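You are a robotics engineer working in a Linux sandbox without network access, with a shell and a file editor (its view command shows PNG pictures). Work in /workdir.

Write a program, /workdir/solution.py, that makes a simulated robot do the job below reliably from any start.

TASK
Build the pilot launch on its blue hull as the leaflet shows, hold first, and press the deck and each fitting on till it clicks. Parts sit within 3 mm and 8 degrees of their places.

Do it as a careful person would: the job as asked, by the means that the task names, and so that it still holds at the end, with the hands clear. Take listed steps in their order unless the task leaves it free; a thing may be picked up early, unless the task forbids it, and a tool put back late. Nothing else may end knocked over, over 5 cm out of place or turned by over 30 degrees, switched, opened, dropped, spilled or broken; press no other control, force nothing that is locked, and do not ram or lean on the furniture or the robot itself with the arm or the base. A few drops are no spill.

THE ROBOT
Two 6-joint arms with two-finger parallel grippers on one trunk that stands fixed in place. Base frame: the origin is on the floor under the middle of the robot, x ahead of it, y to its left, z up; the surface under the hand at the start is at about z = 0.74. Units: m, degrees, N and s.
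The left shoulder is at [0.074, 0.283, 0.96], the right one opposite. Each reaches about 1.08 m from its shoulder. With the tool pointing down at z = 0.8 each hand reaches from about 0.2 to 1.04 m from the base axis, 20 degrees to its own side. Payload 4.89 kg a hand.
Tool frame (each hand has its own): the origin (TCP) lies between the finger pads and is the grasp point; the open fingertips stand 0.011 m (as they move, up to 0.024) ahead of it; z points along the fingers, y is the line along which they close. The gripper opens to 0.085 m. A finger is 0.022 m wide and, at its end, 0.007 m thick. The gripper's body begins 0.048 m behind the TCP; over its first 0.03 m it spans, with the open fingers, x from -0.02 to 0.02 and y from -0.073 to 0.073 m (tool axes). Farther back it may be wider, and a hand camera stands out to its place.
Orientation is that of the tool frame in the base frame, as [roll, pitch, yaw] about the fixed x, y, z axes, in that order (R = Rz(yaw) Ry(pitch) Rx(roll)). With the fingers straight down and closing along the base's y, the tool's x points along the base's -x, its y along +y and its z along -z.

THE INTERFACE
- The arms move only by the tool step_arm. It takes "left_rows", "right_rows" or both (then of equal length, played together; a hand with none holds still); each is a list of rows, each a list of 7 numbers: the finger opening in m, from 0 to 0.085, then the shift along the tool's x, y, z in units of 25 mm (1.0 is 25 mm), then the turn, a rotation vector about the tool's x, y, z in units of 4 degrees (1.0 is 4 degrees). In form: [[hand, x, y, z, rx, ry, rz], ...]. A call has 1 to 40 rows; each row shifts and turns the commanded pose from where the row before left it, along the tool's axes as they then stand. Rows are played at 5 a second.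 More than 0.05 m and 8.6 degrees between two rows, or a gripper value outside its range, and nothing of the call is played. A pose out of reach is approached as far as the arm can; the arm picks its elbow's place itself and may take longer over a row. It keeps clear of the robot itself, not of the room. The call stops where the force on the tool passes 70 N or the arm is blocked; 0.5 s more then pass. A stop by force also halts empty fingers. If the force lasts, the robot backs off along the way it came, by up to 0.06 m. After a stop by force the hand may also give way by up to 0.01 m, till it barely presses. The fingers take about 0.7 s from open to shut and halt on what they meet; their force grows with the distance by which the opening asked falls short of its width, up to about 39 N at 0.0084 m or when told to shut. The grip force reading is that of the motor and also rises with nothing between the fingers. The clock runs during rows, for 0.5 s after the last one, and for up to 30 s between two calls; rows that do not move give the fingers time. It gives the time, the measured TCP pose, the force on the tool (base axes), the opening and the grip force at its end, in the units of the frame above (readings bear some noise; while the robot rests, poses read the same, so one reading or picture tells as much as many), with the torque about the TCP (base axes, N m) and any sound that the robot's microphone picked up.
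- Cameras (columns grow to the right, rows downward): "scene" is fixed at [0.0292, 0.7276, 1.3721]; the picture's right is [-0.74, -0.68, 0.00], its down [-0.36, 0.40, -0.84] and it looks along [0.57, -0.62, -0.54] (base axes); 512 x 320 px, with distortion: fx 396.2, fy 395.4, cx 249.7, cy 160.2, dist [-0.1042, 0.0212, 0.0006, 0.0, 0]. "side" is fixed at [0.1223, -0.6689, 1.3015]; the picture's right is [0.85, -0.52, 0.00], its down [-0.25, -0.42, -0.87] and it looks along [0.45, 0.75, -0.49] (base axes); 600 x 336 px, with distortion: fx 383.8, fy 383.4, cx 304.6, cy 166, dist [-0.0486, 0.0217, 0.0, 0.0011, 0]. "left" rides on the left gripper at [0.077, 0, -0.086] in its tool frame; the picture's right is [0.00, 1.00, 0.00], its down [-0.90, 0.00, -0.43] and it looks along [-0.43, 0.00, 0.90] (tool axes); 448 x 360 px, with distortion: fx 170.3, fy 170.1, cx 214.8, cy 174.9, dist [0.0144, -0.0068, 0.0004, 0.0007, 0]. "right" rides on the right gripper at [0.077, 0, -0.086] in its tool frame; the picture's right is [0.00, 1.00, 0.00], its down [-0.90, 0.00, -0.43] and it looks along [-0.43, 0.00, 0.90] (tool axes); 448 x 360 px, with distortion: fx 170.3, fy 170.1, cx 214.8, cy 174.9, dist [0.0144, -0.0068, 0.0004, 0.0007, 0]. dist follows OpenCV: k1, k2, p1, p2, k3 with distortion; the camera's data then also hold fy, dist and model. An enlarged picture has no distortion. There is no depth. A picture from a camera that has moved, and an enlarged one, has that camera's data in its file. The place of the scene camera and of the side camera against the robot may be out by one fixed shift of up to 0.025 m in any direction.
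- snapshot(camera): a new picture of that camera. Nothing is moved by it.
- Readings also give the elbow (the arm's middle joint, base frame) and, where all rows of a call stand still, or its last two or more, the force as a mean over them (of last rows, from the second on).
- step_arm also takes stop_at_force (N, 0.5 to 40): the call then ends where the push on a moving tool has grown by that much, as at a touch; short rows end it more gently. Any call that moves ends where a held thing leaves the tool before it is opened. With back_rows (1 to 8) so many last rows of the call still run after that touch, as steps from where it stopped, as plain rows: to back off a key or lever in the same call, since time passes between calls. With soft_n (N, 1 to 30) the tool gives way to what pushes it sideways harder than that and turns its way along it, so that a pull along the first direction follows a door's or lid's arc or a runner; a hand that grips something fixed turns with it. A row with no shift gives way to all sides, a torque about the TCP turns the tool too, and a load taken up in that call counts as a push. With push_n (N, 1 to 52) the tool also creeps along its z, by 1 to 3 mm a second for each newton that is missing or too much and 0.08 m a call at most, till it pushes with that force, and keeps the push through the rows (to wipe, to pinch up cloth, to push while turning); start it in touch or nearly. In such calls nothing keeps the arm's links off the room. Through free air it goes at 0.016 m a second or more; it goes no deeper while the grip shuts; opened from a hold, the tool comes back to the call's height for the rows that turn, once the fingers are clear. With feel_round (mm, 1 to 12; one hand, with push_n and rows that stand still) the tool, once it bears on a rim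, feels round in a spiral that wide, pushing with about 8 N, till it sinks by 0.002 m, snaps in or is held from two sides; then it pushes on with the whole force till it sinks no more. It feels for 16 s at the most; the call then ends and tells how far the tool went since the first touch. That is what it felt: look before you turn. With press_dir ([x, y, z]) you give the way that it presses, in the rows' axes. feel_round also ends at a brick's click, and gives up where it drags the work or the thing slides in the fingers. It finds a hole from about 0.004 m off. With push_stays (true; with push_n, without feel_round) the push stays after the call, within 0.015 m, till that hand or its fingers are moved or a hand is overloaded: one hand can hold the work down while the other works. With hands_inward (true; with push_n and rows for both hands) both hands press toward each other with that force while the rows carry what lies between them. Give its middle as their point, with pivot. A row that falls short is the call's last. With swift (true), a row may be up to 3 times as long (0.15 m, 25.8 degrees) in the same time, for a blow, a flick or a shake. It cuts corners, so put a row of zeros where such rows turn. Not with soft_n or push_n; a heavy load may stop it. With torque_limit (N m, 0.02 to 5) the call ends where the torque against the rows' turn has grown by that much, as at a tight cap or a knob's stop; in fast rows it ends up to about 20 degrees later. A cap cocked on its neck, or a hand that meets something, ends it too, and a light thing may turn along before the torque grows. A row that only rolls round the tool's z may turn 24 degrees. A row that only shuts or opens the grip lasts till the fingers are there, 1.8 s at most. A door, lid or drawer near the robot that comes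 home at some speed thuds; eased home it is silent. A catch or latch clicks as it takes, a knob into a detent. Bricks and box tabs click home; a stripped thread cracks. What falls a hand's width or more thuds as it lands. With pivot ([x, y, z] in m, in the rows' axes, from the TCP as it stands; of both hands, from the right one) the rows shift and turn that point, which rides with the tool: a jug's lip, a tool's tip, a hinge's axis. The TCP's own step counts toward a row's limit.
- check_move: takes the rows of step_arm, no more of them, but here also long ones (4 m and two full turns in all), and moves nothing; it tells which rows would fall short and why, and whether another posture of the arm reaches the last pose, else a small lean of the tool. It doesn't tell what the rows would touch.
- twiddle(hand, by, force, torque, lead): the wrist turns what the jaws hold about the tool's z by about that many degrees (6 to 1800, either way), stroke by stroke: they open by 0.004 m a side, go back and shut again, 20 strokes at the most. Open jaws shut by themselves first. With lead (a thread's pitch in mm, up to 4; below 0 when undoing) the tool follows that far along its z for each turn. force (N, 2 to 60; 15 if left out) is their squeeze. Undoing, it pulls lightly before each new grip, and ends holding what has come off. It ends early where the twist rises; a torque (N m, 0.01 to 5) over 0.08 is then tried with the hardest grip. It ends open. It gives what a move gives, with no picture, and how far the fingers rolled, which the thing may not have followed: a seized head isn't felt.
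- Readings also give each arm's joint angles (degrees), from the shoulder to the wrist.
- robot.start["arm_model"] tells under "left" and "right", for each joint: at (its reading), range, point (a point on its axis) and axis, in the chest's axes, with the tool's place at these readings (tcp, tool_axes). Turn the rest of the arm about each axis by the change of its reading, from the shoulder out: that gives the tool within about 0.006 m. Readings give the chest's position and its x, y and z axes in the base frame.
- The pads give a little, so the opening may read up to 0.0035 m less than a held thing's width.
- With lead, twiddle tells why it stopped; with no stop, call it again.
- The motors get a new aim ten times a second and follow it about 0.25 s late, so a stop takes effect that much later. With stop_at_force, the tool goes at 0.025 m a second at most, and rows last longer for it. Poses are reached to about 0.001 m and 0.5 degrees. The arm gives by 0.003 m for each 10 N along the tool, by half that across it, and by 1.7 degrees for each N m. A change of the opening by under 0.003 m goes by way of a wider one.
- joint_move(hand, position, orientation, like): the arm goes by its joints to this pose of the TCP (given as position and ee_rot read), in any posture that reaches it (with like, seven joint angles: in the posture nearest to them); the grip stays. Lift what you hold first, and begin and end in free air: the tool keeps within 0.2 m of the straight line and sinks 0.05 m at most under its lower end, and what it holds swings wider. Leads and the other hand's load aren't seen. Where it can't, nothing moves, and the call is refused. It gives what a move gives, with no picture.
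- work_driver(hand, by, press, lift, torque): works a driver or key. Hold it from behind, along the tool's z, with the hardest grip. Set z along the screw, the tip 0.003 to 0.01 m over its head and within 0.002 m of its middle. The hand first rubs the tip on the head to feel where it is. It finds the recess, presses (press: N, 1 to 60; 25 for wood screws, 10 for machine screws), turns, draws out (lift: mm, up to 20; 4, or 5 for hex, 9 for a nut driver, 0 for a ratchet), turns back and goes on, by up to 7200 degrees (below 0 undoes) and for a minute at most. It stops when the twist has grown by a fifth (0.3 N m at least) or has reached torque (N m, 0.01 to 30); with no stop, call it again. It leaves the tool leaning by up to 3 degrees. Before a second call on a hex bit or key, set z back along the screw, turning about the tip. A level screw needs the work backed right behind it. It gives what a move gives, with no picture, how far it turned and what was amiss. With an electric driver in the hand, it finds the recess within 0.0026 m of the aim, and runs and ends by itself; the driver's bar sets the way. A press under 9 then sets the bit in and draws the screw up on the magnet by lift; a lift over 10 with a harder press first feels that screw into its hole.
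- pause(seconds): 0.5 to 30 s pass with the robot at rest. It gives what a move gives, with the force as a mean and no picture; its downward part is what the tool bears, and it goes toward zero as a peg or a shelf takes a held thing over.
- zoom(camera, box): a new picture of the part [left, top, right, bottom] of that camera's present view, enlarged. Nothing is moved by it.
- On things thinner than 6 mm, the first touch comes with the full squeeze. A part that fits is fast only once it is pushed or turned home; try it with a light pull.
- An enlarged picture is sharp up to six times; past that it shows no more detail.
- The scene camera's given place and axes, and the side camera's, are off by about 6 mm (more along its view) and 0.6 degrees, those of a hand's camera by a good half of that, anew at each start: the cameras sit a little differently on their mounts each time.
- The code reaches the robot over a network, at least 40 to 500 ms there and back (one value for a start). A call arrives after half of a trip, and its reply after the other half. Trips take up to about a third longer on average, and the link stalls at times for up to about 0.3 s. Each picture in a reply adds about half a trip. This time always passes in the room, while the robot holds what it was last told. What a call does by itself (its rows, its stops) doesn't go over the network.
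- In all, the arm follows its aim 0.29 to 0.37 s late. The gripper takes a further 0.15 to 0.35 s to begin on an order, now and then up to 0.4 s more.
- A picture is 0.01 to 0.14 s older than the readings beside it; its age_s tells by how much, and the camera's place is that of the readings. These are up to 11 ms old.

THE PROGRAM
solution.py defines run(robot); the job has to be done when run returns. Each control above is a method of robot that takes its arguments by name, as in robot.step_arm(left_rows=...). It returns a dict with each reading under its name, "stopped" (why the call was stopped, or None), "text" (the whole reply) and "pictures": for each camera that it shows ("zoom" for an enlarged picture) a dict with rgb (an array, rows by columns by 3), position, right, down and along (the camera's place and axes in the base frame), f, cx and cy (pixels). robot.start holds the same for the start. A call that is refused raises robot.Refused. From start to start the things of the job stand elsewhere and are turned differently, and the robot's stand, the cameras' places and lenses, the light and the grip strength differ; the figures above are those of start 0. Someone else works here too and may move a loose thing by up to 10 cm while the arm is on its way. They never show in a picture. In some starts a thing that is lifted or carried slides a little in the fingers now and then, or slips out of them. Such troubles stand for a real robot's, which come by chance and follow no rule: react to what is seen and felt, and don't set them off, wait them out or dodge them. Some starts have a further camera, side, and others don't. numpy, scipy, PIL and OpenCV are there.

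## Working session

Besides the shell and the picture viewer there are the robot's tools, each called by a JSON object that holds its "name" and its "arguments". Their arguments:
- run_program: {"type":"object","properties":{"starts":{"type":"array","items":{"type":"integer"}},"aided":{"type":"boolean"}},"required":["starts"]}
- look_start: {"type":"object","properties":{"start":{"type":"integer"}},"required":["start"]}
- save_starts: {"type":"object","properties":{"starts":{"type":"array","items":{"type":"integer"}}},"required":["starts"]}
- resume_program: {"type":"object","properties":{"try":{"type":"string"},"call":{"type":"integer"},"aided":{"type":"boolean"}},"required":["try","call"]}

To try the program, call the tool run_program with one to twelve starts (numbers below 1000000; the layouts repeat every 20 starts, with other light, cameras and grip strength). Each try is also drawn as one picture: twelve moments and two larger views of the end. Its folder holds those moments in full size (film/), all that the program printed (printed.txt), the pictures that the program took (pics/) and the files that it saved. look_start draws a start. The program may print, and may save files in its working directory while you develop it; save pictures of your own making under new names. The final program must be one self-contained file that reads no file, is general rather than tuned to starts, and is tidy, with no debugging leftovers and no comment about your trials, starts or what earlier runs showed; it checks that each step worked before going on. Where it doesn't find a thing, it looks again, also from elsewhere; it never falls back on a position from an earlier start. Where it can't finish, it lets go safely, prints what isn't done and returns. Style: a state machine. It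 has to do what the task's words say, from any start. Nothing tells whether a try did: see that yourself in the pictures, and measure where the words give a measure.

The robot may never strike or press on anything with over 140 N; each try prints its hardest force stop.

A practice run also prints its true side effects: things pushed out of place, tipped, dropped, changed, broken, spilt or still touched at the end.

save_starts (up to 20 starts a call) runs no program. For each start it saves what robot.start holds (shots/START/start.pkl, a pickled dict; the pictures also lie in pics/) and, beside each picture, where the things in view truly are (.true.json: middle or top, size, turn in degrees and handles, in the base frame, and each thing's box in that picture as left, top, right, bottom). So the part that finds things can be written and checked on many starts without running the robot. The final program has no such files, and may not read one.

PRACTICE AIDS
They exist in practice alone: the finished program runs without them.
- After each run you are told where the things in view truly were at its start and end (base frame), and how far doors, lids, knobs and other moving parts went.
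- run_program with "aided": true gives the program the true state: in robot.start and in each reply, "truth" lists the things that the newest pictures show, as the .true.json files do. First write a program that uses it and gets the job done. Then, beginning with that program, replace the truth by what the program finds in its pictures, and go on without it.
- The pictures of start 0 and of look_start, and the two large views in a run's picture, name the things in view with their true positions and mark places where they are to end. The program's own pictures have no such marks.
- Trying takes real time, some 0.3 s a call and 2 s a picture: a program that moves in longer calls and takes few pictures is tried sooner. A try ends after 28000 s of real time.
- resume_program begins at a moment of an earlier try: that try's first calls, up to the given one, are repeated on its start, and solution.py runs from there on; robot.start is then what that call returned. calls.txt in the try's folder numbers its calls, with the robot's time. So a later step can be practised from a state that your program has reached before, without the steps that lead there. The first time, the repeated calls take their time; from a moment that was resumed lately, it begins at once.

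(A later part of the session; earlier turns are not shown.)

```bash
cd /workdir && cat src/h_room.py src/i_find.py
```

```text
# ---------------------------------------------------------------- room to move

LEAFLET = Shape([Solid([(x, y, z) for x, z in ((-2, 0), (182, 265), (190, 265), (190, 0)) for y in (-222, 222)],
                       "any")], spacing=3)
NO_LOAD = np.zeros((0, 3))


def spot_leaflet(pictures, hull):
    """Pose of the leaflet from its lower edge on the table behind the hull, or None."""
    cell = 0.004
    xs, ys = hull[0, 3] + np.arange(0, 0.4, cell), hull[1, 3] + np.arange(-0.5, 0.5, cell)
    grid = np.stack([*np.meshgrid(xs, ys, indexing="ij"), np.full((len(xs), len(ys)), TABLE)], -1)
    covered, seen = np.zeros((2, len(xs), len(ys)), np.float32)
    for colours in pictures:
        pixels, bare = colours.view.project(grid).astype(np.float32), np.isinf(colours.depths).astype(np.float32)
        covered += cv2.remap((1 - 2 * colours.known) * bare, pixels, None, cv2.INTER_LINEAR)
        seen += cv2.remap(bare, pixels, None, cv2.INTER_LINEAR)
    covered /= np.maximum(seen, 1)
    patch = np.stack(np.meshgrid(np.arange(-26, 27) * cell, np.arange(-68, 69) * cell, indexing="ij"), -1)
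    best, found = 0.3, None
    for yaw in range(-20, 21):
        x, y = np.moveaxis(patch @ turn([0, 0, yaw])[:2, :2], -1, 0)
        edge = (abs(x) < 0.016) * (abs(y) < 0.26) * np.where((x > 0) & (abs(y) < 0.22), 1, -1)
        match = cv2.filter2D(covered, -1, (edge / abs(edge).sum()).astype(np.float32), borderType=cv2.BORDER_CONSTANT)
        i, j = np.unravel_index(match.argmax(), match.shape)
        if match[i, j] > best:
            best, found = match[i, j], pose(grid[i, j], yaw=yaw)
    return found


@lru_cache(maxsize=None)
def cloud(shape):
    return np.vstack([shape.skin, shape.edges[:, :3]])


@lru_cache(maxsize=100)
def hand_cloud(gap_mm):
    points = np.vstack([part for solid in gripper_shape(gap_mm).solids
                        for part in (solid.edge_samples(3 * MM)[:, :3], solid.skin_samples(6 * MM)[0])])
    return points[(points[:, 2] > -0.13) | (np.arange(len(points)) % 5 == 0)]


class Relief:
    """The heights of all that stands on the table, widened by a few margins."""
    CELL, CORNER, SIZE = 0.002, np.array([0.1, -0.9]), np.array([650, 900])
    MARGINS = (1, 2, 4, 7)

    def __init__(self, bodies):
        points = np.vstack([NO_LOAD, *[carry(frame, cloud(shape)) for shape, frame in bodies]])
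        heights = np.full(self.SIZE, TABLE, np.float32)
        np.maximum.at(heights, self.cells(points), points[:, 2])
        self.layers = [cv2.dilate(heights, cv2.getStructuringElement(cv2.MORPH_ELLIPSE, (2 * margin + 1,) * 2))
                       for margin in self.MARGINS]

    def cells(self, points):
        return tuple(((points[:, :2] - self.CORNER) / self.CELL).astype(int).clip(0, self.SIZE - 1).T)

    def headroom(self, points):
        """How far these points are above everything, for each of the margins."""
        cells = self.cells(points)
        return np.array([(points[:, 2] - layer[cells]).min() for layer in self.layers])

    def landings(self, view, pixel, height):
        """The places along this pixel's ray that lie so high over the table or over something on it."""
        floors = TABLE + np.linspace(0.2, 0, 101)
        places = view.on_level(pixel, floors[:, None] + height)
        touching = floors < self.layers[0][self.cells(places)] + MM
        return [*places[1:-1][touching[1:-1] & ~touching[:-2]], places[-1]]

    def safe_height(self, arm, tool, load):
        """The least height of this tool pose at which the hand, its load and the forearm pass over everything."""
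        hand = hand_cloud(round(max(arm.gap, arm.opening) / MM))
        points = np.vstack([carry(tool, hand), carry(tool, load), arm.forearm(tool)])
        return tool[2, 3] - (points[:, 2] - self.layers[-1][self.cells(points)]).min() + 0.018

    def raised(self, arm, tool, load):
        return shifted(tool, UP * max(0, self.safe_height(arm, tool, load) - tool[2, 3]))

    def route(self, arm, target, load, stride):
        """Poses that rise, cross over everything as low as is safe and come down on the target; None if none do."""
        routes = []
        for pull in (0, 0.12, 0.24):
            crossing = [arm.aim, *arm.path([target], stride)]
            if pull:
                halfway = crossing[len(crossing) // 2]
                inward = unit((arm.rest[:3, 3] - halfway[:3, 3]) * (1, 1, 0))
                crossing = [arm.aim, *arm.path([shifted(halfway, pull * inward), target], stride)]
            need = np.array([max(self.safe_height(arm, tool, load), tool[2, 3]) for tool in crossing])
            rows_off = np.abs(np.subtract.outer(*[np.arange(len(need))] * 2))
            heights = (need - 0.02 * (rows_off - 1).clip(0)).max(1)
            crossing = [shifted(tool, UP * (height - tool[2, 3])) for tool, height in zip(crossing, heights)]
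            if min(arm.slack(tool) for tool in crossing[1:]) > 0:
                routes.append((heights.max() + pull / 3, crossing))
                if heights.max() < max(heights[0], heights[-1], TABLE + 0.2) + 0.03:
                    break
        if not routes:
            return None
        crossing = min(routes, key=lambda route: route[0])[1]
        return [*arm.leg(arm.aim, crossing[0], stride), *crossing, crossing[-1], *arm.leg(crossing[-1], target, stride)]


# ---------------------------------------------------------------- finding parts by their colours

@dataclass(eq=False)
class Thing:
    """A part where it was last seen, how much it looked like its kind, and tool poses that failed to take it."""
    kind: Kind
    frame: np.ndarray
    likeness: float = 1.0
    failed_picks: list = field(default_factory=list)

    @property
    def middle(self):
        return carry(self.frame, self.kind.shape.middle)

    @property
    def bottom(self):
        return carry(self.frame, self.kind.shape.corners)[:, 2].min()

    @property
    def height(self):
        return np.ptp(self.kind.shape.corners @ self.frame[2, :3])

    @property
    def upright(self):
        return self.frame[2, 2] > 0.99

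    def reversed(self):
        """The same thing with its ends changed over."""
        body = carry(self.frame, self.kind.shape.solids[0].corners.mean(0)) if self.upright else self.middle
        return Thing(self.kind, turned_about(self.frame, body, 180 * UP))

    def overlaps(self, other):
        """Whether both rest at one level, the middle of either within the other."""
        offset = (other.middle - self.middle) * (1, 1, 0)
        return abs(self.bottom - other.bottom) < 0.008 and any(
            (np.abs(offset @ thing.frame[:3, :3]) < (thing.kind.shape.high - thing.kind.shape.low) / 2 + 4 * MM).all()
            for thing in (self, other))

    def carries(self, other):
        """Whether the other stands on this thing or on something that this thing carries."""
        shape, foot = self.kind.shape, carry(inverse(self.frame), other.frame[:3, 3])
        return foot[2] > MM and ((shape.low < foot) & (foot < shape.high))[:2].all()

    def sits_on(self, seat):
        """Whether it stands square on this seat, pressed home or not."""
        offset, period = inverse(seat) @ self.frame, self.kind.period
        square = self.upright and (not period or abs(wrap(yaw_of(offset), period)) < 8)
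        return square and np.hypot(*offset[:2, 3]) < 0.0035 and -0.003 < offset[2, 3] < 0.009


def rests(kind):
    """The ways in which a part can lie, upright first."""
    sides = [(0, 90, 0), (90, 0, 0), (0, -90, 0), (-90, 0, 0)][:max(1, kind.period // 90)]
    return [turn(vector) for vector in [(0, 0, 0), *sides, (180, 0, 0)]]


def at_middle(kind, rotation, place, likeness):
    return Thing(kind, pose(place - rotation @ kind.shape.middle, rotation), float(likeness))


def breadth(shape, rotation):
    return np.sqrt(np.prod(np.ptp(shape.corners @ rotation[:2].T, axis=0)))


@lru_cache(maxsize=8000)
def template(shape, direction):
    """Points of the shape and of a ring round it as seen from this direction; tones and weights of the former."""
    direction = unit(np.array(direction, float))
    index = shape.face(shape.middle + 0.3 * direction)
    tones = np.array([TONE_NUMBER[solid.tone] for solid in shape.solids], np.uint8)[shape.skin_owner]
    chosen, weights = [], []
    for tone in np.unique(tones[index]):
        members = index[tones[index] == tone]
        sample = members[np.linspace(0, len(members) - 1, min(len(members), 45)).astype(int)]
        facing = shape.skin_normal[sample] @ direction
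        chosen.append(sample)
        weights.append(facing * (len(members) * facing.mean()) ** 0.75 / facing.sum())
    chosen, weights = np.concatenate(chosen), np.concatenate(weights)
    axes = np.linalg.svd(direction[None])[2][1:]
    flat = (shape.corners - shape.middle) @ axes.T
    border = flat[ConvexHull(flat).vertices]
    border = np.vstack([border, border[:1]])
    run = np.concatenate([[0], np.cumsum(np.linalg.norm(np.diff(border, axis=0), axis=1))])
    ring = np.column_stack([np.interp(np.linspace(0, run[-1], 36, endpoint=False), run, b) for b in border.T])
    ring += 3.5 * MM * unit(np.roll(ring, -1, 0) - np.roll(ring, 1, 0)) @ np.array([[0, -1.0], [1.0, 0]])
    points = np.vstack([shape.skin[chosen] - shape.middle, ring @ axes]).astype(np.float32)
    return points, tones[chosen], (weights / weights.sum()).astype(np.float32)


def likeness(pictures, shape, rotation, places):
    """How much the pictures look like the shape, so turned, with its middle at each of these places."""
    seen, toned, known, ring_seen, ring_known = np.mean([one.tally(shape, rotation, places) for one in pictures], 0)
    least_seen = 0.75 if len(pictures) == 1 else 0.5
    return (toned - 0.85 * known) / np.maximum(seen, least_seen) * (ring_known + 2) / (ring_seen + 4)


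def share_in_tone(pictures, thing):
    """How much of the thing has its right tone in the pictures, whatever else is known to be there."""
    seen, toned, *_ = np.mean([one.tally(thing.kind.shape, thing.frame[:3, :3], thing.middle[None])
                               for one in pictures], 0)
    return toned[0] / max(seen[0], 0.5)


class Colours:
    """The colours of one view, and how far the table and the known bodies account for each of them."""

    def __init__(self, view, tint):
        self.view = view
        self.numbers = palette_numbers(view.rgb, tint)
        self.depths, tones = view.paint()
        self.depths[[0, -1]] = self.depths[:, [0, -1]] = 0
        self.known = np.max([TONE_TABLE[tone][self.numbers] * cv2.dilate(np.uint8(tones == tone), np.ones((7, 7)))
                             for tone in np.unique(tones)], 0) / np.float32(255)

    def tally(self, shape, rotation, places):
        """For each place: the shape's share that is seen, in tone, and known too; its ring's points seen, and known."""
        view, axes = self.view, self.view.frame[:3, :3]
        direction = unit(view.eye - places.mean(0)) @ rotation
        points, tones, weights = template(shape, tuple(np.round(direction * 9).astype(int).tolist()))
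        local = np.float32((places - view.eye) @ axes)[:, None] + points @ np.float32(rotation.T @ axes)
        scale = np.float32(view.f) / np.maximum(local[..., 2], np.float32(0.01))
        columns = (local[..., 0] * scale + np.float32(view.centre[0] + 0.5)).astype(int).clip(0, view.size[0] - 1)
        rows = (local[..., 1] * scale + np.float32(view.centre[1] + 0.5)).astype(int).clip(0, view.size[1] - 1)
        body, ring = np.s_[:, :len(tones)], np.s_[:, len(tones):]
        seen = local[..., 2] < self.depths[rows, columns] + 3 * MM
        known = self.known[rows, columns] * seen
        toned = TONE_TABLE[tones, self.numbers[rows[body], columns[body]]] * seen[body] / np.float32(255)
        return (seen[body] @ weights, toned @ weights, toned * known[body] @ weights,
                seen[ring].sum(1), known[ring].sum(1))

    def blots(self, shape, rest, most):
        """Pixels round which there is an unexplained blot with the shape's size and share of tones."""
        view = self.view
        per_metre = view.f / ((view.on_level(view.size / 2, TABLE + 0.012) - view.eye) @ view.frame[:3, 2])
        width = 0.3 * breadth(shape, rest) * per_metre
        step = max(1, int(width / 2.5))
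        numbers, strange = self.numbers[::step, ::step], (1 - self.known[::step, ::step]) / np.float32(255)
        _, tones, weights = template(shape, tuple(np.round(rest[2] * 9).astype(int).tolist()))
        shares = np.bincount(tones, weights)
        maps = {tone: TONE_TABLE[tone][numbers] * strange for tone in np.flatnonzero(shares)}
        near = [cv2.GaussianBlur(image, (0, 0), width / step) for image in maps.values()]
        blot = sum(shares[tone] * np.tanh(image / shares[tone]) for tone, image in zip(maps, near))
        blot -= 0.6 * cv2.GaussianBlur(np.max(list(maps.values()), 0), (0, 0), 2.5 * width / step)
        rows, columns = np.nonzero((blot == ndimage.maximum_filter(blot, 5)) & (blot > 0.14))
        return np.column_stack([columns, rows])[np.argsort(-blot[rows, columns])[:most]] * step

    def best_pose(self, kind, rest, place):
        """The pose near this place of the middle, resting as given, that looks most like the picture."""
        shape = kind.shape
        period = kind.period if abs(rest[2, 2]) > 0.9 else 360
        yaws = np.arange(0, period, 10 if shape.radius > 0.06 else 15) if period else [0]
        step, swing = max(breadth(shape, rest) / 8, shape.radius / 8, 2.5 * MM), 6
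        for half in (3, 2, 1, 1):
            places = place + step * lattice(half, half, 0)
            scores = np.array([likeness([self], shape, turn([0, 0, yaw]) @ rest, places) for yaw in yaws])
            i, j = np.unravel_index(scores.argmax(), scores.shape)
            yaw, place, step = yaws[i], places[j], step / 2
            if scores[i, j] < 0.2:
                break
            yaws, swing = (yaw + np.array([0, -swing, swing]) if period else [0]), swing / 2
        return at_middle(kind, turn([0, 0, yaw]) @ rest, place, scores[i, j])

    def candidates(self, kind, rest, relief):
        """What might be a part of this kind that rests in this way on anything in the relief."""
        height = -((kind.shape.corners - kind.shape.middle) @ rest[2]).min()
        return [self.best_pose(kind, rest, place) for pixel in self.blots(kind.shape, rest, 3 + len(kind.seats))
                for place in relief.landings(self.view, pixel, height)]


def sort_out(candidates, wanted, hull, least):
    """The likeliest things that don't overlap, no more of each kind than is wanted. Those far off the hull come last."""
    def odds(thing):
        outside = max(0, np.abs(thing.middle - hull[:3, 3]).max() - 0.46)
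        return thing.likeness * thing.kind.shape.radius ** 0.1 / (1 + 12 * outside)

    wanted, chosen = list(wanted), []
    for thing in sorted(candidates, key=odds, reverse=True):
        if thing.likeness > least and thing.kind in wanted and not any(map(thing.overlaps, chosen)):
            wanted.remove(thing.kind)
            chosen.append(thing)
    return chosen


def polish(pictures, thing, swings):
    """The pose near the thing's, at any height and turned by these swings in turn, that looks most like all views."""
    shape, rotation, place = thing.kind.shape, thing.frame[:3, :3], thing.middle
    step = max(shape.radius / 8, 3 * MM)
    for swing in swings:
        places = place + step * lattice(2, 2, 2)
        rotations = [rotation] + [turn(swing * axis) @ rotation for axis in (*np.eye(3), *-np.eye(3)) if swing]
        scores = np.array([likeness(pictures, shape, one, places) for one in rotations])
        i, j = np.unravel_index(scores.argmax(), scores.shape)
        rotation, place, step = rotations[i], places[j], 0.6 * step
    return at_middle(thing.kind, rotation, place, scores[i, j])
```

```bash
cd /workdir && cat src/j_fit.py src/k_plan.py
```

```text
# ---------------------------------------------------------------- measuring parts by their edges

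@dataclass
class Match:
    """A thing, and the share of its outline that lies on edges of the pictures."""
    thing: Thing
    met: float = 0.0

    def worth(self, pictures):
        thing = self.thing
        return self.met + 1.5 * likeness(pictures, thing.kind.shape, thing.frame[:3, :3], thing.middle[None])[0]


def surroundings(thing, margin):
    return carry(thing.frame, box_corners(thing.kind.shape.low - margin, thing.kind.shape.high + margin))


def pixels_per_mm(view, thing):
    return MM * view.f / np.linalg.norm(view.eye - thing.middle)


def edge_grain(view, blur):
    """How strongly the picture changes across, diagonally and down, each from 0 to 1."""
    across, down = (cv2.Sobel(view.smooth, -1, dx, 1 - dx, ksize=1) / 2 for dx in (1, 0))
    grain = np.dstack([(a * b).sum(2) for a, b in ((across, across), (across, down), (down, down))])
    return cv2.GaussianBlur(grain / (grain[..., :1] + grain[..., 2:] + 0.03 ** 2), (0, 0), blur)


def sample(image, view, points):
    return cv2.remap(image, view.project(points).astype(np.float32), None, cv2.INTER_LINEAR)


def scan_edges(view, thing, yaws, shifts):
    """The thing so turned and shifted that its outline runs best along the picture's edges."""
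    grain = edge_grain(view, 0.25 * pixels_per_mm(view, thing))
    best, found = -1, thing.frame
    for yaw in yaws:
        frame = turned_about(thing.frame, thing.middle, yaw * UP)
        points, _, normals, lengths = view.outline(thing.kind.shape, frame)
        if len(points) < 8:
            continue
        points, (nx, ny), lengths = (part[..., ::1 + len(points) // 160] for part in (points.T, normals.T, lengths))
        weights = np.column_stack([nx * nx, 2 * nx * ny, ny * ny]) * (lengths / lengths.sum())[:, None]
        scores = (sample(grain, view, points.T + shifts[:, None]) * weights).sum((1, 2))
        if scores.max() > best:
            best, found = scores.max(), shifted(frame, shifts[scores.argmax()])
    return Thing(thing.kind, found)


def fit_edges(views, thing, spread, reaches=(0.9, 0.6, 0.4, 0.3, 0.3)):
    """Shifts the thing and turns it about its middle, within the spread, till its outline lies on the views' edges."""
    total, spread, pivot = np.zeros(6), np.array(spread, float) + 1e-7, pose(thing.middle)
    held, per_mm = inverse(pivot) @ thing.frame, np.mean([pixels_per_mm(view, thing) for view in views])
    for reach in reaches:
        moved = pivot @ twist(total)
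        measures = [view.measure(thing.kind.shape, moved @ held, max(reach * per_mm, 1.2)) for view in views]
        points, pulls, offsets, clear, lengths = map(np.concatenate, zip(*measures))
        if len(points) < 8 * len(views):
            return Match(thing)
        total += robust_step(leverage(points, pulls, moved), offsets, clear * lengths / 10,
                             max(0.7 * reach * per_mm, 1), spread, total)
    met = np.average((np.abs(offsets) < max(0.4 * per_mm, 1)) * np.minimum(2 * clear, 1), weights=lengths)
    return Match(Thing(thing.kind, pivot @ twist(total) @ held), met)


def fit_resting(view, thing, reach):
    """Place and yaw of a part that keeps its height and tilt, no point of it farther than reach from the thing's."""
    steps, has_yaw = np.arange(-reach, reach + 1e-9, 0.7 * MM), bool(thing.kind.period) or not thing.upright
    seed = scan_edges(view, thing, np.degrees(steps / thing.kind.shape.radius) if has_yaw else [0],
                      np.array([(x, y, 0) for x in steps for y in steps]))
    return fit_edges([view], seed, (0.002, 0.002, 0, 0, 0, 4 * has_yaw))


def pinpoint(view, tint, thing):
    """The thing's pose as a close view shows it near where it was last seen; None if it is gone."""
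    colours, seeds = Colours(view, tint), [thing]
    if thing.upright:
        seeds.append(colours.best_pose(thing.kind, thing.frame[:3, :3], thing.middle))
    match = max((fit_resting(view, seed, 0.006) for seed in seeds), key=lambda match: match.met)
    if thing.upright and thing.kind.period == 360:
        match = max(match, fit_resting(view, match.thing.reversed(), 0.002), key=lambda match: match.worth([colours]))
    return match.thing.frame if match.met > 0.4 and share_in_tone([colours], match.thing) > 0.3 else None


def settle(views, match):
    """Stands a part that is all but upright exactly so, and rolls a round one till its y is level."""
    thing, kind = match.thing, match.thing.kind
    if thing.upright:
        place = thing.middle - UP * (thing.middle[2] - kind.shape.middle[2] - TABLE) * (thing.bottom < TABLE + 0.003)
        thing = at_middle(kind, turn([0, 0, yaw_of(thing.frame)]), place, 1)
        return fit_edges(views, thing, (0.002, 0.002, 0.002 * (thing.bottom > TABLE + MM), 0, 0, 4 * bool(kind.period)))
    if not kind.period:
        thing.frame = thing.frame @ pose(yaw=np.degrees(np.arctan2(thing.frame[2, 1], thing.frame[2, 0])))
    return match


def locate(views, tint, guess, relief):
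    """The part of the guess's kind that views from all round show, however it lies; None if they show none."""
    kind, pictures = guess.kind, [Colours(view, tint) for view in views]
    seeds = [guess]
    for rest in rests(kind):
        found = [polish(pictures, thing, [0]) for colours in pictures
                 for thing in colours.candidates(kind, rest, relief) if thing.likeness > 0.15]
        if found:
            best = polish(pictures, max(found, key=lambda thing: thing.likeness), [0, 0, 0])
            seeds += [best, best.reversed()][:1 + (kind.period == 360 or abs(rest[2, 2]) < 0.5)]
    seeds += [polish(pictures, seed, (25, 18, 12, 8, 5)) for seed in seeds]
    matches = [fit_edges(views, seed, (0.003,) * 3 + (10,) * 3, (2, 1.5, 1.2, 0.9, 0.6, 0.4, 0.3, 0.3))
               for seed in seeds]
    match = settle(views, max(matches, key=lambda match: match.worth(pictures) + 0.05 * match.thing.upright))
    return match.thing if match.met > 0.45 and share_in_tone(pictures, match.thing) > 0.4 else None


def slide_between(before, after, thing):
    """How far a held thing, given as the first view shows it, has slid down by the second; how well both agree."""
    points, _, normals, _ = before.outline(thing.kind.shape, thing.frame)
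    if len(points) < 8:
        return 0.0, 0.0
    across = normals @ before.frame[:3, :2].T
    band = np.vstack([points + offset * across for offset in np.linspace(-1.5, 1.5, 11) * MM])[None]
    slides = np.arange(-3, 12, 0.25) * MM
    moved = carry(after.tool @ inverse(before.tool), band) - slides[:, None, None] * UP
    then, now = (sample(edge_grain(view, 0.15 * pixels_per_mm(before, thing)), view, place)[..., ::2].sum(-1)
                 for view, place in ((before, band), (after, moved)))
    agreement = unit(now - now.mean(1, keepdims=True)) @ unit(then[0] - then.mean())
    best = (agreement - 0.01 * np.abs(slides) / MM).argmax()
    return slides[best], agreement[best]


# ---------------------------------------------------------------- choosing arm and grip

PICK_PLAY, RELEASE_PLAY = 0.010, 0.007
STEEPEST_LEAN = -65
by_cost = itemgetter(0)


@dataclass(eq=False)
class Plan:
    """Which arm takes a thing, the tool's pose in the thing's frame and the width there, and where the thing goes."""
    arm: Arm
    thing: Thing
    hold: np.ndarray
    width: float
    goal: np.ndarray
    cost: float
    to_seat: bool


def hold_of(grip, yaw, lean):
    """Tool pose in a part's frame, with the lowest corner of the fingertips at the grip's lower limit."""
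    middle = (grip.low + grip.high) / 2
    beyond = (middle - grip.low - 11 * abs(np.sin(np.radians(lean)))) / np.cos(np.radians(lean))
    return tool_at((grip.x * MM, 0, middle * MM), yaw, lean) @ pose((0, 0, beyond * MM - fingertip(grip.width * MM)))


def hold_once_shut(hold, tool, frame):
    """The hold on a part that stood at this pose as the fingers shut; their pads centre and square it."""
    shift = carry(frame, hold[:3, 3]) - tool[:3, 3]
    shift -= tool[:3, 1] * (shift @ tool[:3, 1])
    return inverse(shifted(tool @ inverse(hold), shift)) @ tool


def alike(kind):
    """The turns about its own upright after which a part looks the same."""
    return [pose(yaw=yaw) for yaw in range(0, 360, kind.period or 15)]


def lookout(tool):
    """The pose from which the camera checks a place before the fingers go down to it."""
    return shifted(tool @ pose((0, 0, -0.05)), 0.025 * UP)


def awkwardness(arm, tool, gap, relief):
    """What speaks against this tool pose: little reach, little room, a wrist far round; infinite if it can't be."""
    slack = min(arm.slack(tool), arm.slack(lookout(tool)))
    if slack < 0.006:
        return np.inf
    points = np.vstack([carry(tool, hand_cloud(round(gap / MM))), arm.forearm(tool)])
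    room = (np.inf, 4, 2, 0.7, 0)[np.sum(relief.headroom(points) > 0.7 * MM)]
    across = max(0, -arm.side * tool[1, 3])
    return room + 80 * max(0, 0.04 - slack) + (arm.roll(tool) / 150) ** 2 + 3 * across


def pick_cost(arm, thing, hold, width, relief):
    """What speaks against taking the thing so, also a hidden view of it, another way to go, or failures like it."""
    tool = thing.frame @ hold
    cost = awkwardness(arm, tool, width + PICK_PLAY, relief)
    if cost < np.inf:
        sight = np.linspace((*tool[:2, 3], thing.bottom + 0.008), carry(lookout(tool), CAMERA[:3, 3]), 40)
        distance, angle = apart(arm.tool, lookout(tool))
        cost += 3 * np.sum(relief.headroom(sight)[[0, 2]] < 0) + 0.5 * (distance > 0.03 or angle > 10)
        cost += sum(4 * (apart(tool, failed)[0] < 0.005 and abs(tool[:3, 1] @ failed[:3, 1]) > 0.95)
                    for failed in thing.failed_picks)
    return cost


def lean_cost(lean):
    return (lean / 16) ** 2 + abs(lean) / 12


def plan_fitting(arms, thing, seat, relief):
    """The least awkward way for one arm to take an upright thing and put it on its seat, or None."""
    kind, best = thing.kind, Plan(*[None] * 5, cost=np.inf, to_seat=True)
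    ways = [(lean_cost(lean) + 1.5 * (number > 0), hold_of(grip, yaw, lean), grip.width * MM)
            for lean in (0, 10, -10, 20, -20) for number, grip in enumerate(kind.grips)
            for yaw in (grip.angle, grip.angle + 180)[:1 + (kind.period == 360)]]
    for (cost, hold, width), arm in product(ways, arms):
        if cost >= best.cost:
            continue
        picking, spin = min(((pick_cost(arm, thing, spin @ hold, width, relief), spin) for spin in alike(kind)),
                            key=by_cost)
        if cost + picking >= best.cost:
            continue
        placing, goal = min(((awkwardness(arm, seat @ other @ hold, width + RELEASE_PLAY, relief), seat @ other)
                             for other in alike(kind)), key=by_cost)
        if cost + picking + placing < best.cost:
            best = Plan(arm, thing, spin @ hold, width, goal @ inverse(spin), cost + picking + placing, True)
    return best if best.arm else None


def plan_pressing(arms, thing, relief):
    """The arm, tool pose and opening with which fingertips best press on a part at its seat, or None."""
    for x, gap, height in np.multiply(thing.kind.ledges or [(0, 0, thing.kind.shape.high[2] / MM)], MM):
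        options = []
        for arm, yaw in product(arms, range(0, 360, 180 if gap else 45)):
            tool = thing.frame @ tool_at((x, 0, height + fingertip(gap)), yaw)
            distance, angle = apart(arm.tool, tool)
            options.append((awkwardness(arm, over(tool, 0.004), gap, relief) + 8 * distance + angle / 180, arm, tool))
        cost, arm, tool = min(options, key=by_cost)
        if cost < np.inf:
            return arm, tool, gap
    return None


# ---------------------------------------------------------------- standing a part up on a free spot

@lru_cache(maxsize=None)
def square_lines(kind):
    """The directions that are square to a part's faces or to its round side."""
    lines = np.vstack([sign * spin[:3, :3].T for spin in alike(kind) for sign in (-1, 1)])
    return np.unique(lines.round(9) + 0.0, axis=0)


def hold_at(thing, tips):
    """The hold and width with the fingertips' middle at this pose, centred on the thing; None if it doesn't fit."""
    x, y, z = carry(inverse(tips) @ thing.frame, cloud(thing.kind.shape)).T
    between = y[(abs(x) < 0.010) & (-0.03 < z) & (z < -MM)]
    if len(between) < 20 or not 0.005 < np.ptp(between) < OPEN - PICK_PLAY or z[abs(x) < 0.022].min() < -0.055:
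        return None
    width = np.ptp(between)
    return inverse(thing.frame) @ tips @ pose((0, between.min() + width / 2, -fingertip(width))), width


def loose_holds(thing):
    """Ways to take a thing however it lies: what speaks against each, the hold and the width."""
    shape, grip = thing.kind.shape, thing.kind.grips[0]
    centre = carry(thing.frame, np.array([grip.x, 0, (grip.low + grip.high) / 2]) * MM)
    centre[2] += max(0, thing.middle[2] - centre[2]) * (thing.frame[2, 2] < -0.7)
    for closing in square_lines(thing.kind) @ thing.frame[:3, :3].T:
        if abs(closing[2]) > 0.55:
            continue
        down = unit(closing * closing[2] - UP)
        plumb = np.column_stack([np.cross(closing, down), closing, down])
        for offset, lean, most in product((0, 7, -7, 14, -14), (-40, -25, -18, -10, 0, 10, 18, 25, 40), (0.008, 0.003)):
            anchor, axes = centre + offset * MM * plumb[:, 0], plumb @ turn([0, -lean, 0])
            within = np.abs(carry(inverse(thing.frame), anchor) - shape.middle) < (shape.high - shape.low) / 2 - 2 * MM
            corner = 0.011 * abs(axes[2, 0]) + (grip.width * MM / 2 + 0.012) * abs(closing[2])
            depth = min(most, (anchor[2] - corner - thing.bottom - 2 * MM) / -axes[2, 2])
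            taken = within.all() and depth > 2 * MM and hold_at(thing, pose(anchor + depth * axes[:, 2], axes))
            if taken:
                yield lean_cost(lean) / 2 + abs(offset) / 5 + 8 * abs(closing[2]) + 200 * (0.008 - depth), *taken


def ways_down(kind, hold, width):
    """Poses over the origin in which a held part can be let go, each with what speaks against it."""
    for up in square_lines(kind):
        x, y, z = up @ hold[:3, :3]
        lean = np.degrees(np.arctan2(-x, -z))
        if abs(y) > 0.05 or not STEEPEST_LEAN - 16 < lean < 45:
            continue
        tool = tool_at((0, 0, 0), 0, max(lean, STEEPEST_LEAN))
        frame = tool @ inverse(hold)
        points = carry(frame, kind.shape.corners)
        floor = points[:, 2].min()
        fall = max(0, floor + 1.5 * MM - carry(tool, hand_cloud(round((width + RELEASE_PLAY) / MM)))[:, 2].min())
        if fall < 0.004:
            turns_left = 1 - up[2] + (np.ptp(kind.shape.corners @ np.cross(up, UP)) > OPEN - PICK_PLAY)
            cost = 20 * turns_left + abs(lean) / 40 + max(0, STEEPEST_LEAN - lean) / 4 + 500 * fall
            yield cost, shifted(frame, (*-points.mean(0)[:2], fall - floor))


def free_spots(shape, relief, table, near):
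    """Some places within the known stretch of table, the roomiest and nearest first."""
    planes = ConvexHull(table).equations
    low, high = table.min(0), table.max(0)
    spots = np.mgrid[low[0]:high[0]:0.015, low[1]:high[1]:0.015, TABLE:TABLE + 1].reshape(3, -1).T
    spots = spots[(spots[:, :2] @ planes[:, :2].T + planes[:, 2]).max(1) < -0.015]
    room = ndimage.distance_transform_edt(relief.layers[1] < TABLE + MM)[relief.cells(spots)] * Relief.CELL
    cost = np.linalg.norm(spots[:, :2] - near, axis=1) - 8 * np.minimum(room, shape.radius + 0.05)
    chosen = []
    while len(chosen) < 12:
        chosen.append(spots[cost.argmin()])
        cost[np.linalg.norm(spots - chosen[-1], axis=1) < 0.04] = np.inf
    return chosen


def best_stand(arm, shape, hold, width, frame, relief, spots):
    """The least awkward goal on one of the spots for a part that is let go in this pose: its cost, and the goal."""
    best = np.inf, None
    for number, spot in enumerate(spots):
        if number / 3 < best[0]:
            for goal in (pose(spot, yaw=yaw) @ frame for yaw in range(0, 360, 30)):
                cost = number / 3 + awkwardness(arm, goal @ hold, width + RELEASE_PLAY, relief)
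                if cost < best[0] and relief.headroom(carry(goal, cloud(shape)))[-1] > -MM:
                    best = cost, goal
    return best


def plan_relay(arms, thing, relief, spots):
    """The least awkward way to put a thing on a free spot, as nearly upright as one move allows; or None."""
    best = Plan(*[None] * 5, cost=np.inf, to_seat=False)
    ways = sorted(((cost + turning, hold, width, frame) for cost, hold, width in loose_holds(thing)
                   for turning, frame in ways_down(thing.kind, hold, width)), key=by_cost)
    for (cost, hold, width, frame), arm in product(ways, arms):
        picking = pick_cost(arm, thing, hold, width, relief) if cost + 1 < best.cost else np.inf
        if cost + picking + 1 < best.cost:
            placing, goal = best_stand(arm, thing.kind.shape, hold, width, frame, relief, spots)
            if cost + picking + placing < best.cost:
                best = Plan(arm, thing, hold, width, goal, cost + picking + placing, False)
    return best if best.arm else None
```

```bash
cd /workdir && head -330 src/z_main.py
```

```text
# ---------------------------------------------------------------- the job

STATIONS = [(0.14, 0.12), (-0.15, 0.12), (-0.15, 0.36), (0.14, 0.36)]
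HIGH_LOOKS = [(0.55, 0.10, 0.48), (0.70, 0.25, 0.42), (0.45, 0.30, 0.48)]
TRIES_PER_PART = 18
PRESSES = (1.2, 1.8, 2.5, 3.5, 5, 7)
SEATED, ON_STUD = 2.5 * MM, 6.2 * MM


class Builder:
    """The state machine. Each state is a method that does one step, checks it and returns the next state."""

    def __init__(self, robot):
        self.robot = robot
        self.arms = [Arm(robot, hand) for hand in HANDS]
        self.places = [(kind, pose(np.array(seat) * MM)) for kind in KIT for seat in sorted(kind.seats)]
        self.high_looks = list(HIGH_LOOKS)
        self.hull = self.leaflet = self.table = self.trouble = None
        self.albums, self.wides, self.tiles = [], [], []
        self.loose, self.fitted = [], []
        self.leads, self.to_press = [], []
        self.lead = self.plan = self.grasp_view = self.grasp_gap = None
        self.holding = False
        self.tries = self.presses = self.clicks_before = self.latched_before = 0

    def run(self):
        state = self.find_hull
        while state:
            try:
                state = state()
            except self.robot.Refused as refusal:
                state = self.report if self.trouble else self.give_up(f"a call was refused ({refusal})")

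    # What is known of the table and the boat

    @property
    def seated(self):
        """The part whose turn it is, as it will sit on the boat."""
        kind, seat = self.places[0]
        return Thing(kind, self.hull @ seat)

    def fixtures(self):
        return [(shape, frame) for shape, frame in ((HULL, self.hull), (LEAFLET, self.leaflet)) if frame is not None]

    def bodies(self, without=None):
        things = [thing for thing in self.loose + self.fitted if thing is not without]
        return self.fixtures() + [(thing.kind.shape, thing.frame) for thing in things]

    def bearers(self):
        """The fitted parts that will carry the next one, from the top down."""
        return [thing for thing in reversed(self.fitted) if thing.kind.clicks and thing.carries(self.seated)]

    def missing(self):
        return list((Counter(kind for kind, _ in self.places) - Counter(thing.kind for thing in self.loose)).elements())

    def spots_for(self, thing, relief):
        return free_spots(thing.kind.shape, relief, self.table, (self.arms[0].base[0] + 0.45, 0))

    def clicks(self):
        return sum(arm.clicks for arm in self.arms)

    def latched(self):
        """How many catches hold, going by the clicks and pops that were heard."""
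        return sum(arm.clicks - arm.pops for arm in self.arms)

    def open_catches(self):
        return sum(thing.kind.clicks for thing in self.fitted) - self.latched()

    def height_over_goal(self):
        return self.plan.arm.tool[2, 3] - (self.plan.goal @ self.plan.hold)[2, 3]

    def is_home(self):
        if self.plan.thing.kind.clicks:
            return self.latched() > self.latched_before and self.height_over_goal() < 3 * SEATED
        return self.height_over_goal() < SEATED and self.plan.arm.force[2] > 1

    def has_lost_part(self):
        arm = self.plan.arm
        return "left the tool" in str(arm.stopped) or arm.gap < 0.5 * self.plan.width

    # Moves that several states share

    def travel(self, arm, target, load=NO_LOAD):
        """Takes the hand over everything to the target, or to a safe height above it; tells whether it arrived."""
        for other in self.arms:
            if other is not arm and not self.park(other):
                return False
        relief = Relief(self.bodies())
        route = relief.route(arm, relief.raised(arm, target, load), load, 0.025 if len(load) else 0.04)
        return route is not None and arm.follow(route)

    def park(self, arm):
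        if apart(arm.tool, arm.rest)[0] < 0.03:
            return True
        route = Relief(self.bodies()).route(arm, arm.rest, NO_LOAD, 0.04) if self.fixtures() else None
        return arm.follow(route or arm.path([arm.rest], 0.04))

    def look_round(self, arm, middle):
        """Four overlapping pictures of the table round this point."""
        return [arm.look(middle + (x, y, 0) + box_corners((-0.11, -0.09, 0), (0.11, 0.09, 0)), self.bodies())
                for x in (-0.075, 0.075) for y in (-0.06, 0.06)]

    def look_at(self, arm, thing, margin):
        return arm.look(surroundings(thing, margin), self.bodies(thing))

    def come_near(self, arm, target):
        """Lowers the tool, ever more slowly, to just over the target; tells whether it got there freely."""
        for height, stride in ((0.022, 0.005), (0.012, 0.0015)):
            if arm.tool[2, 3] - target[2, 3] > height + 0.002 and not arm.lower(target, [height], stride, 4):
                return False
        for _ in range(3):
            if not arm.lower(target, [0.009], 0.001, 2.5):
                return False
            if np.linalg.norm((target - arm.tool)[:2, 3]) < 0.5 * MM:
                break
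        return True

    def press(self, thing, forces):
        """Presses on a part with the fingertips, harder and harder till it clicks; tells whether it felt seated."""
        pressing = plan_pressing(self.arms, thing, Relief(self.bodies()))
        if not pressing:
            return False
        arm, tool, arm.opening = pressing
        if not self.travel(arm, tool):
            return False
        clicks, felt = self.clicks(), False
        if self.come_near(arm, tool):
            for force in forces:
                felt = not arm.lower(tool, [-0.005], 0.00025, force) or self.clicks() > clicks
                if not felt or self.clicks() > clicks:
                    break
        height = arm.tool[2, 3] - tool[2, 3]
        arm.trim()
        arm.rise(0.03)
        return felt and height < SEATED

    def let_go(self):
        arm = self.plan.arm
        if np.linalg.norm(arm.force) > 2:
            arm.bear(0.5)
        arm.set_fingers(max(self.plan.width, arm.gap) + RELEASE_PLAY)
        arm.trim()
        arm.rise(Thing(self.plan.thing.kind, arm.tool @ inverse(self.plan.hold)).height + 0.02)
        self.holding = False

    def give_up(self, trouble):
        self.trouble = trouble
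        return self.set_aside if self.holding else self.withdraw

    def look_for(self, point, *guesses):
        """Lists where to seek a part: at the guesses, round this point, on its seat, then all over the table."""
        stations = [self.hull[:3, 3] + (x, side * y, 0) for side in (1, -1) for x, y in STATIONS]
        stations.sort(key=lambda station: np.linalg.norm(station - point))
        self.leads = [*[(self.examine, guess) for guess in guesses], (self.sweep, np.append(point[:2], TABLE)),
                      (self.examine, self.seated), *[(self.sweep, station) for station in stations]]
        return self.withdraw if self.trouble else self.choose

    # States: finding hull and parts

    def find_hull(self):
        pictures = self.robot.start["pictures"]
        self.hull = spot_hull([View(pictures[arm.hand], arm.tool, arm.mount, [(gripper(arm.gap), arm.tool)])
                               for arm in self.arms])
        return self.look_for_hull if self.hull is None else self.tour

    def look_for_hull(self):
        if not self.high_looks:
            return self.give_up("the hull wasn't found")
        (x, y, z), views, self.hull = self.high_looks.pop(0), [], None
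        for arm, other in (self.arms, self.arms[::-1]):
            self.park(other)
            arm.move(stance(arm, np.array([x, arm.side * y, TABLE + z]), 0, 15))
            views.append(arm.look(box_corners((0.3, -0.8, TABLE), (1.2, 0.8, TABLE))))
        self.hull = spot_hull(views)
        return self.look_for_hull if self.hull is None else self.tour

    def tour(self):
        """Each hand takes pictures of the hull from all sides, and of its half of the table."""
        self.albums, self.wides, self.tiles = [], [], []
        for arm, other in (self.arms, self.arms[::-1]):
            if not self.park(other):
                return self.give_up(f"the {other.hand} arm is blocked")
            album, wides, mirror = [], [], np.array([1, arm.side, 1])
            for offset, yaw, lean in HULL_LOOKS:
                arm.move(stance(arm, self.hull[:3, 3] + mirror * offset, arm.side * yaw, lean))
                album += [arm.look(carry(self.hull, end)) for end in HULL_ENDS]
            for station in STATIONS:
                middle = self.hull[:3, 3] + mirror * (*station, 0)
                arm.move(stance(arm, middle + mirror * (0, -0.04, 0.40), 90 * arm.side))
                wides.append(arm.look(middle + box_corners((-0.19, -0.16, 0), (0.19, 0.16, 0))))
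                self.tiles += [(arm, view) for view in self.look_round(arm, middle)]
            arm.tint = wood_tint(wides)
            self.albums.append(album + wides)
            self.wides += [(arm, view) for view in wides]
        return self.measure_hull

    def measure_hull(self):
        hull, mounts, met = calibrate(self.albums, self.hull)
        if met < 0.6:
            return self.look_for_hull
        self.hull = hull
        for arm, mount in zip(self.arms, mounts):
            arm.mount = mount
        return self.survey

    def survey(self):
        """Finds the leaflet and the parts in the pictures of the tour."""
        for arm, view in self.wides + self.tiles:
            view.frame, view.bodies[1:] = view.tool @ CAMERA @ arm.mount, self.fixtures()
        self.leaflet = spot_leaflet([Colours(view, arm.tint) for arm, view in self.wides], self.hull)
        found, bare = [], Relief([])
        for arm, view in self.tiles:
            view.bodies[1:] = self.fixtures()
            colours = Colours(view, arm.tint)
            found += [thing for kind in KIT for thing in colours.candidates(kind, np.eye(3), bare)]
        self.loose = sort_out(found, self.missing(), self.hull, 0.3)
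        self.table = np.array([*carry(self.hull, HULL.corners)[:, :2], *[thing.middle[:2] for thing in self.loose]])
        return self.look_for(self.hull[:3, 3])

    def sweep(self):
        """Looks down on the table round a point for anything like the missing parts, lying in any way."""
        arm = self.arms[int(self.lead[1] < 0)]
        arm.opening = OPEN
        if self.travel(arm, stance(arm, self.lead + (-0.04, 0, 0.40), 0)):
            pictures = [Colours(view, arm.tint) for view in self.look_round(arm, self.lead)]
            relief = Relief(self.bodies())
            found = [thing for colours, kind in product(pictures, dict.fromkeys(self.missing()))
                     for rest in rests(kind) for thing in colours.candidates(kind, rest, relief)]
            self.leads[:0] = [(self.examine, thing) for thing in sort_out(found, 3 * self.missing(), self.hull, 0.2)]
        return self.choose

    def examine(self):
        """Looks closely from all round whether a missing part is near the lead, and how it lies."""
        guess, views = self.lead, []
        if guess.kind not in self.missing():
            return self.choose
        arm, reach = self.arms[int(guess.middle[1] < 0)], guess.kind.shape.radius + 0.025
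        arm.opening = OPEN
        for yaw in arm.bearing(guess.middle) + np.array([-135, -45, 45, 135]):
            if self.travel(arm, stance(arm, guess.middle + turn([0, 0, yaw]) @ (-0.13, 0, 0.24), yaw)):
                views.append(arm.look(guess.middle + reach * np.vstack([np.eye(3), -np.eye(3)]), self.bodies()))
        thing = views and locate(views, arm.tint, guess, Relief(self.bodies()))
        if thing and not any(map(thing.overlaps, self.loose + self.fitted)):
            self.loose.append(Thing(thing.kind, thing.frame, failed_picks=guess.failed_picks))
        return self.choose

    # States: taking a part

    def choose(self):
        """Seeks what is missing first; then takes up the next part, a fallen one of its kind before the others."""
        if self.missing() and self.leads:
            state, self.lead = self.leads.pop(0)
            return state
        kind = self.seated.kind
        things = [thing for thing in self.loose if thing.kind is kind]
        if not things:
            return self.give_up(f"the {kind.name} wasn't found")
        self.tries += 1
        if self.tries > TRIES_PER_PART:
            return self.give_up(f"the {kind.name} wouldn't go in place")
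        if self.presses < 3 and any(thing.sits_on(self.seated.frame) for thing in things):
            return self.press_on
        for thing in sorted(things, key=lambda thing: (thing.upright and thing.bottom < TABLE + MM,
                                                       carry(inverse(self.hull), thing.middle)[0])):
            self.plan = self.plan_for(thing)
            if self.plan:
                return self.approach
        return self.give_up(f"the {kind.name} is out of reach")

    def plan_for(self, thing):
        relief = Relief(self.bodies(thing))
        return (thing.upright and plan_fitting(self.arms, thing, self.seated.frame, relief)
                or plan_relay(self.arms, thing, relief, self.spots_for(thing, relief)))

    def approach(self):
        """Goes over the part and looks whether, and exactly where, it is there."""
        arm, thing = self.plan.arm, self.plan.thing
        pick = thing.frame @ self.plan.hold
        arm.opening = self.plan.width + PICK_PLAY
        if not self.travel(arm, lookout(pick)):
            thing.failed_picks.append(pick)
            return self.choose
        frame = pinpoint(self.look_at(arm, thing, 0.015), arm.tint, thing)
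        if frame is None:
            self.loose.remove(thing)
            return self.look_for(thing.middle)
        thing.frame = frame
        self.plan = self.plan_for(thing)
        if not self.plan or self.plan.arm is not arm:
            return self.choose
        distance, angle = apart(pick, frame @ self.plan.hold)
        return self.reach_down if distance < 0.012 and angle < 16 else self.choose

    def reach_down(self):
        """Brings the open fingers round the part and looks whether it stands between them."""
        plan, arm, thing = self.plan, self.plan.arm, self.plan.thing
        pick, clear = thing.frame @ plan.hold, thing.height + 0.004
        arm.opening = plan.width + PICK_PLAY
        if arm.move(over(pick, clear), 0.02) and arm.lower(pick, [clear - 0.005, 0], 0.004, 4):
            match = fit_resting(self.look_at(arm, thing, 0.006), thing, 0.004)
            distance, angle = apart(match.thing.frame @ plan.hold, arm.tool)
            if match.met > 0.42 and distance < 0.003 and angle < 5:
                thing.frame = match.thing.frame
                return self.grasp
        arm.rise(clear + 0.01)
        return self.miss_pick

    def grasp(self):
        plan, arm, thing = self.plan, self.plan.arm, self.plan.thing
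        arm.set_fingers(0)
        if abs(arm.gap - plan.width) > 0.004:
            self.let_go()
            return self.miss_pick
        self.grasp_view, self.grasp_gap = self.look_at(arm, thing, 0.006), arm.gap
        match = fit_resting(self.grasp_view, thing, 0.0015)
        plan.hold = hold_once_shut(plan.hold, arm.tool, (match.thing if match.met > 0.5 else thing).frame)
        self.loose.remove(thing)
        self.holding = True
        return self.carry_over if plan.to_seat else self.draw_out

    def miss_pick(self):
        """Notes a pick that failed. After every other one the part is examined anew."""
        thing = self.plan.thing
        thing.failed_picks.append(thing.frame @ self.plan.hold)
        if len(thing.failed_picks) % 2:
            return self.choose
        self.loose.remove(thing)
        return self.look_for(thing.middle, thing)
```

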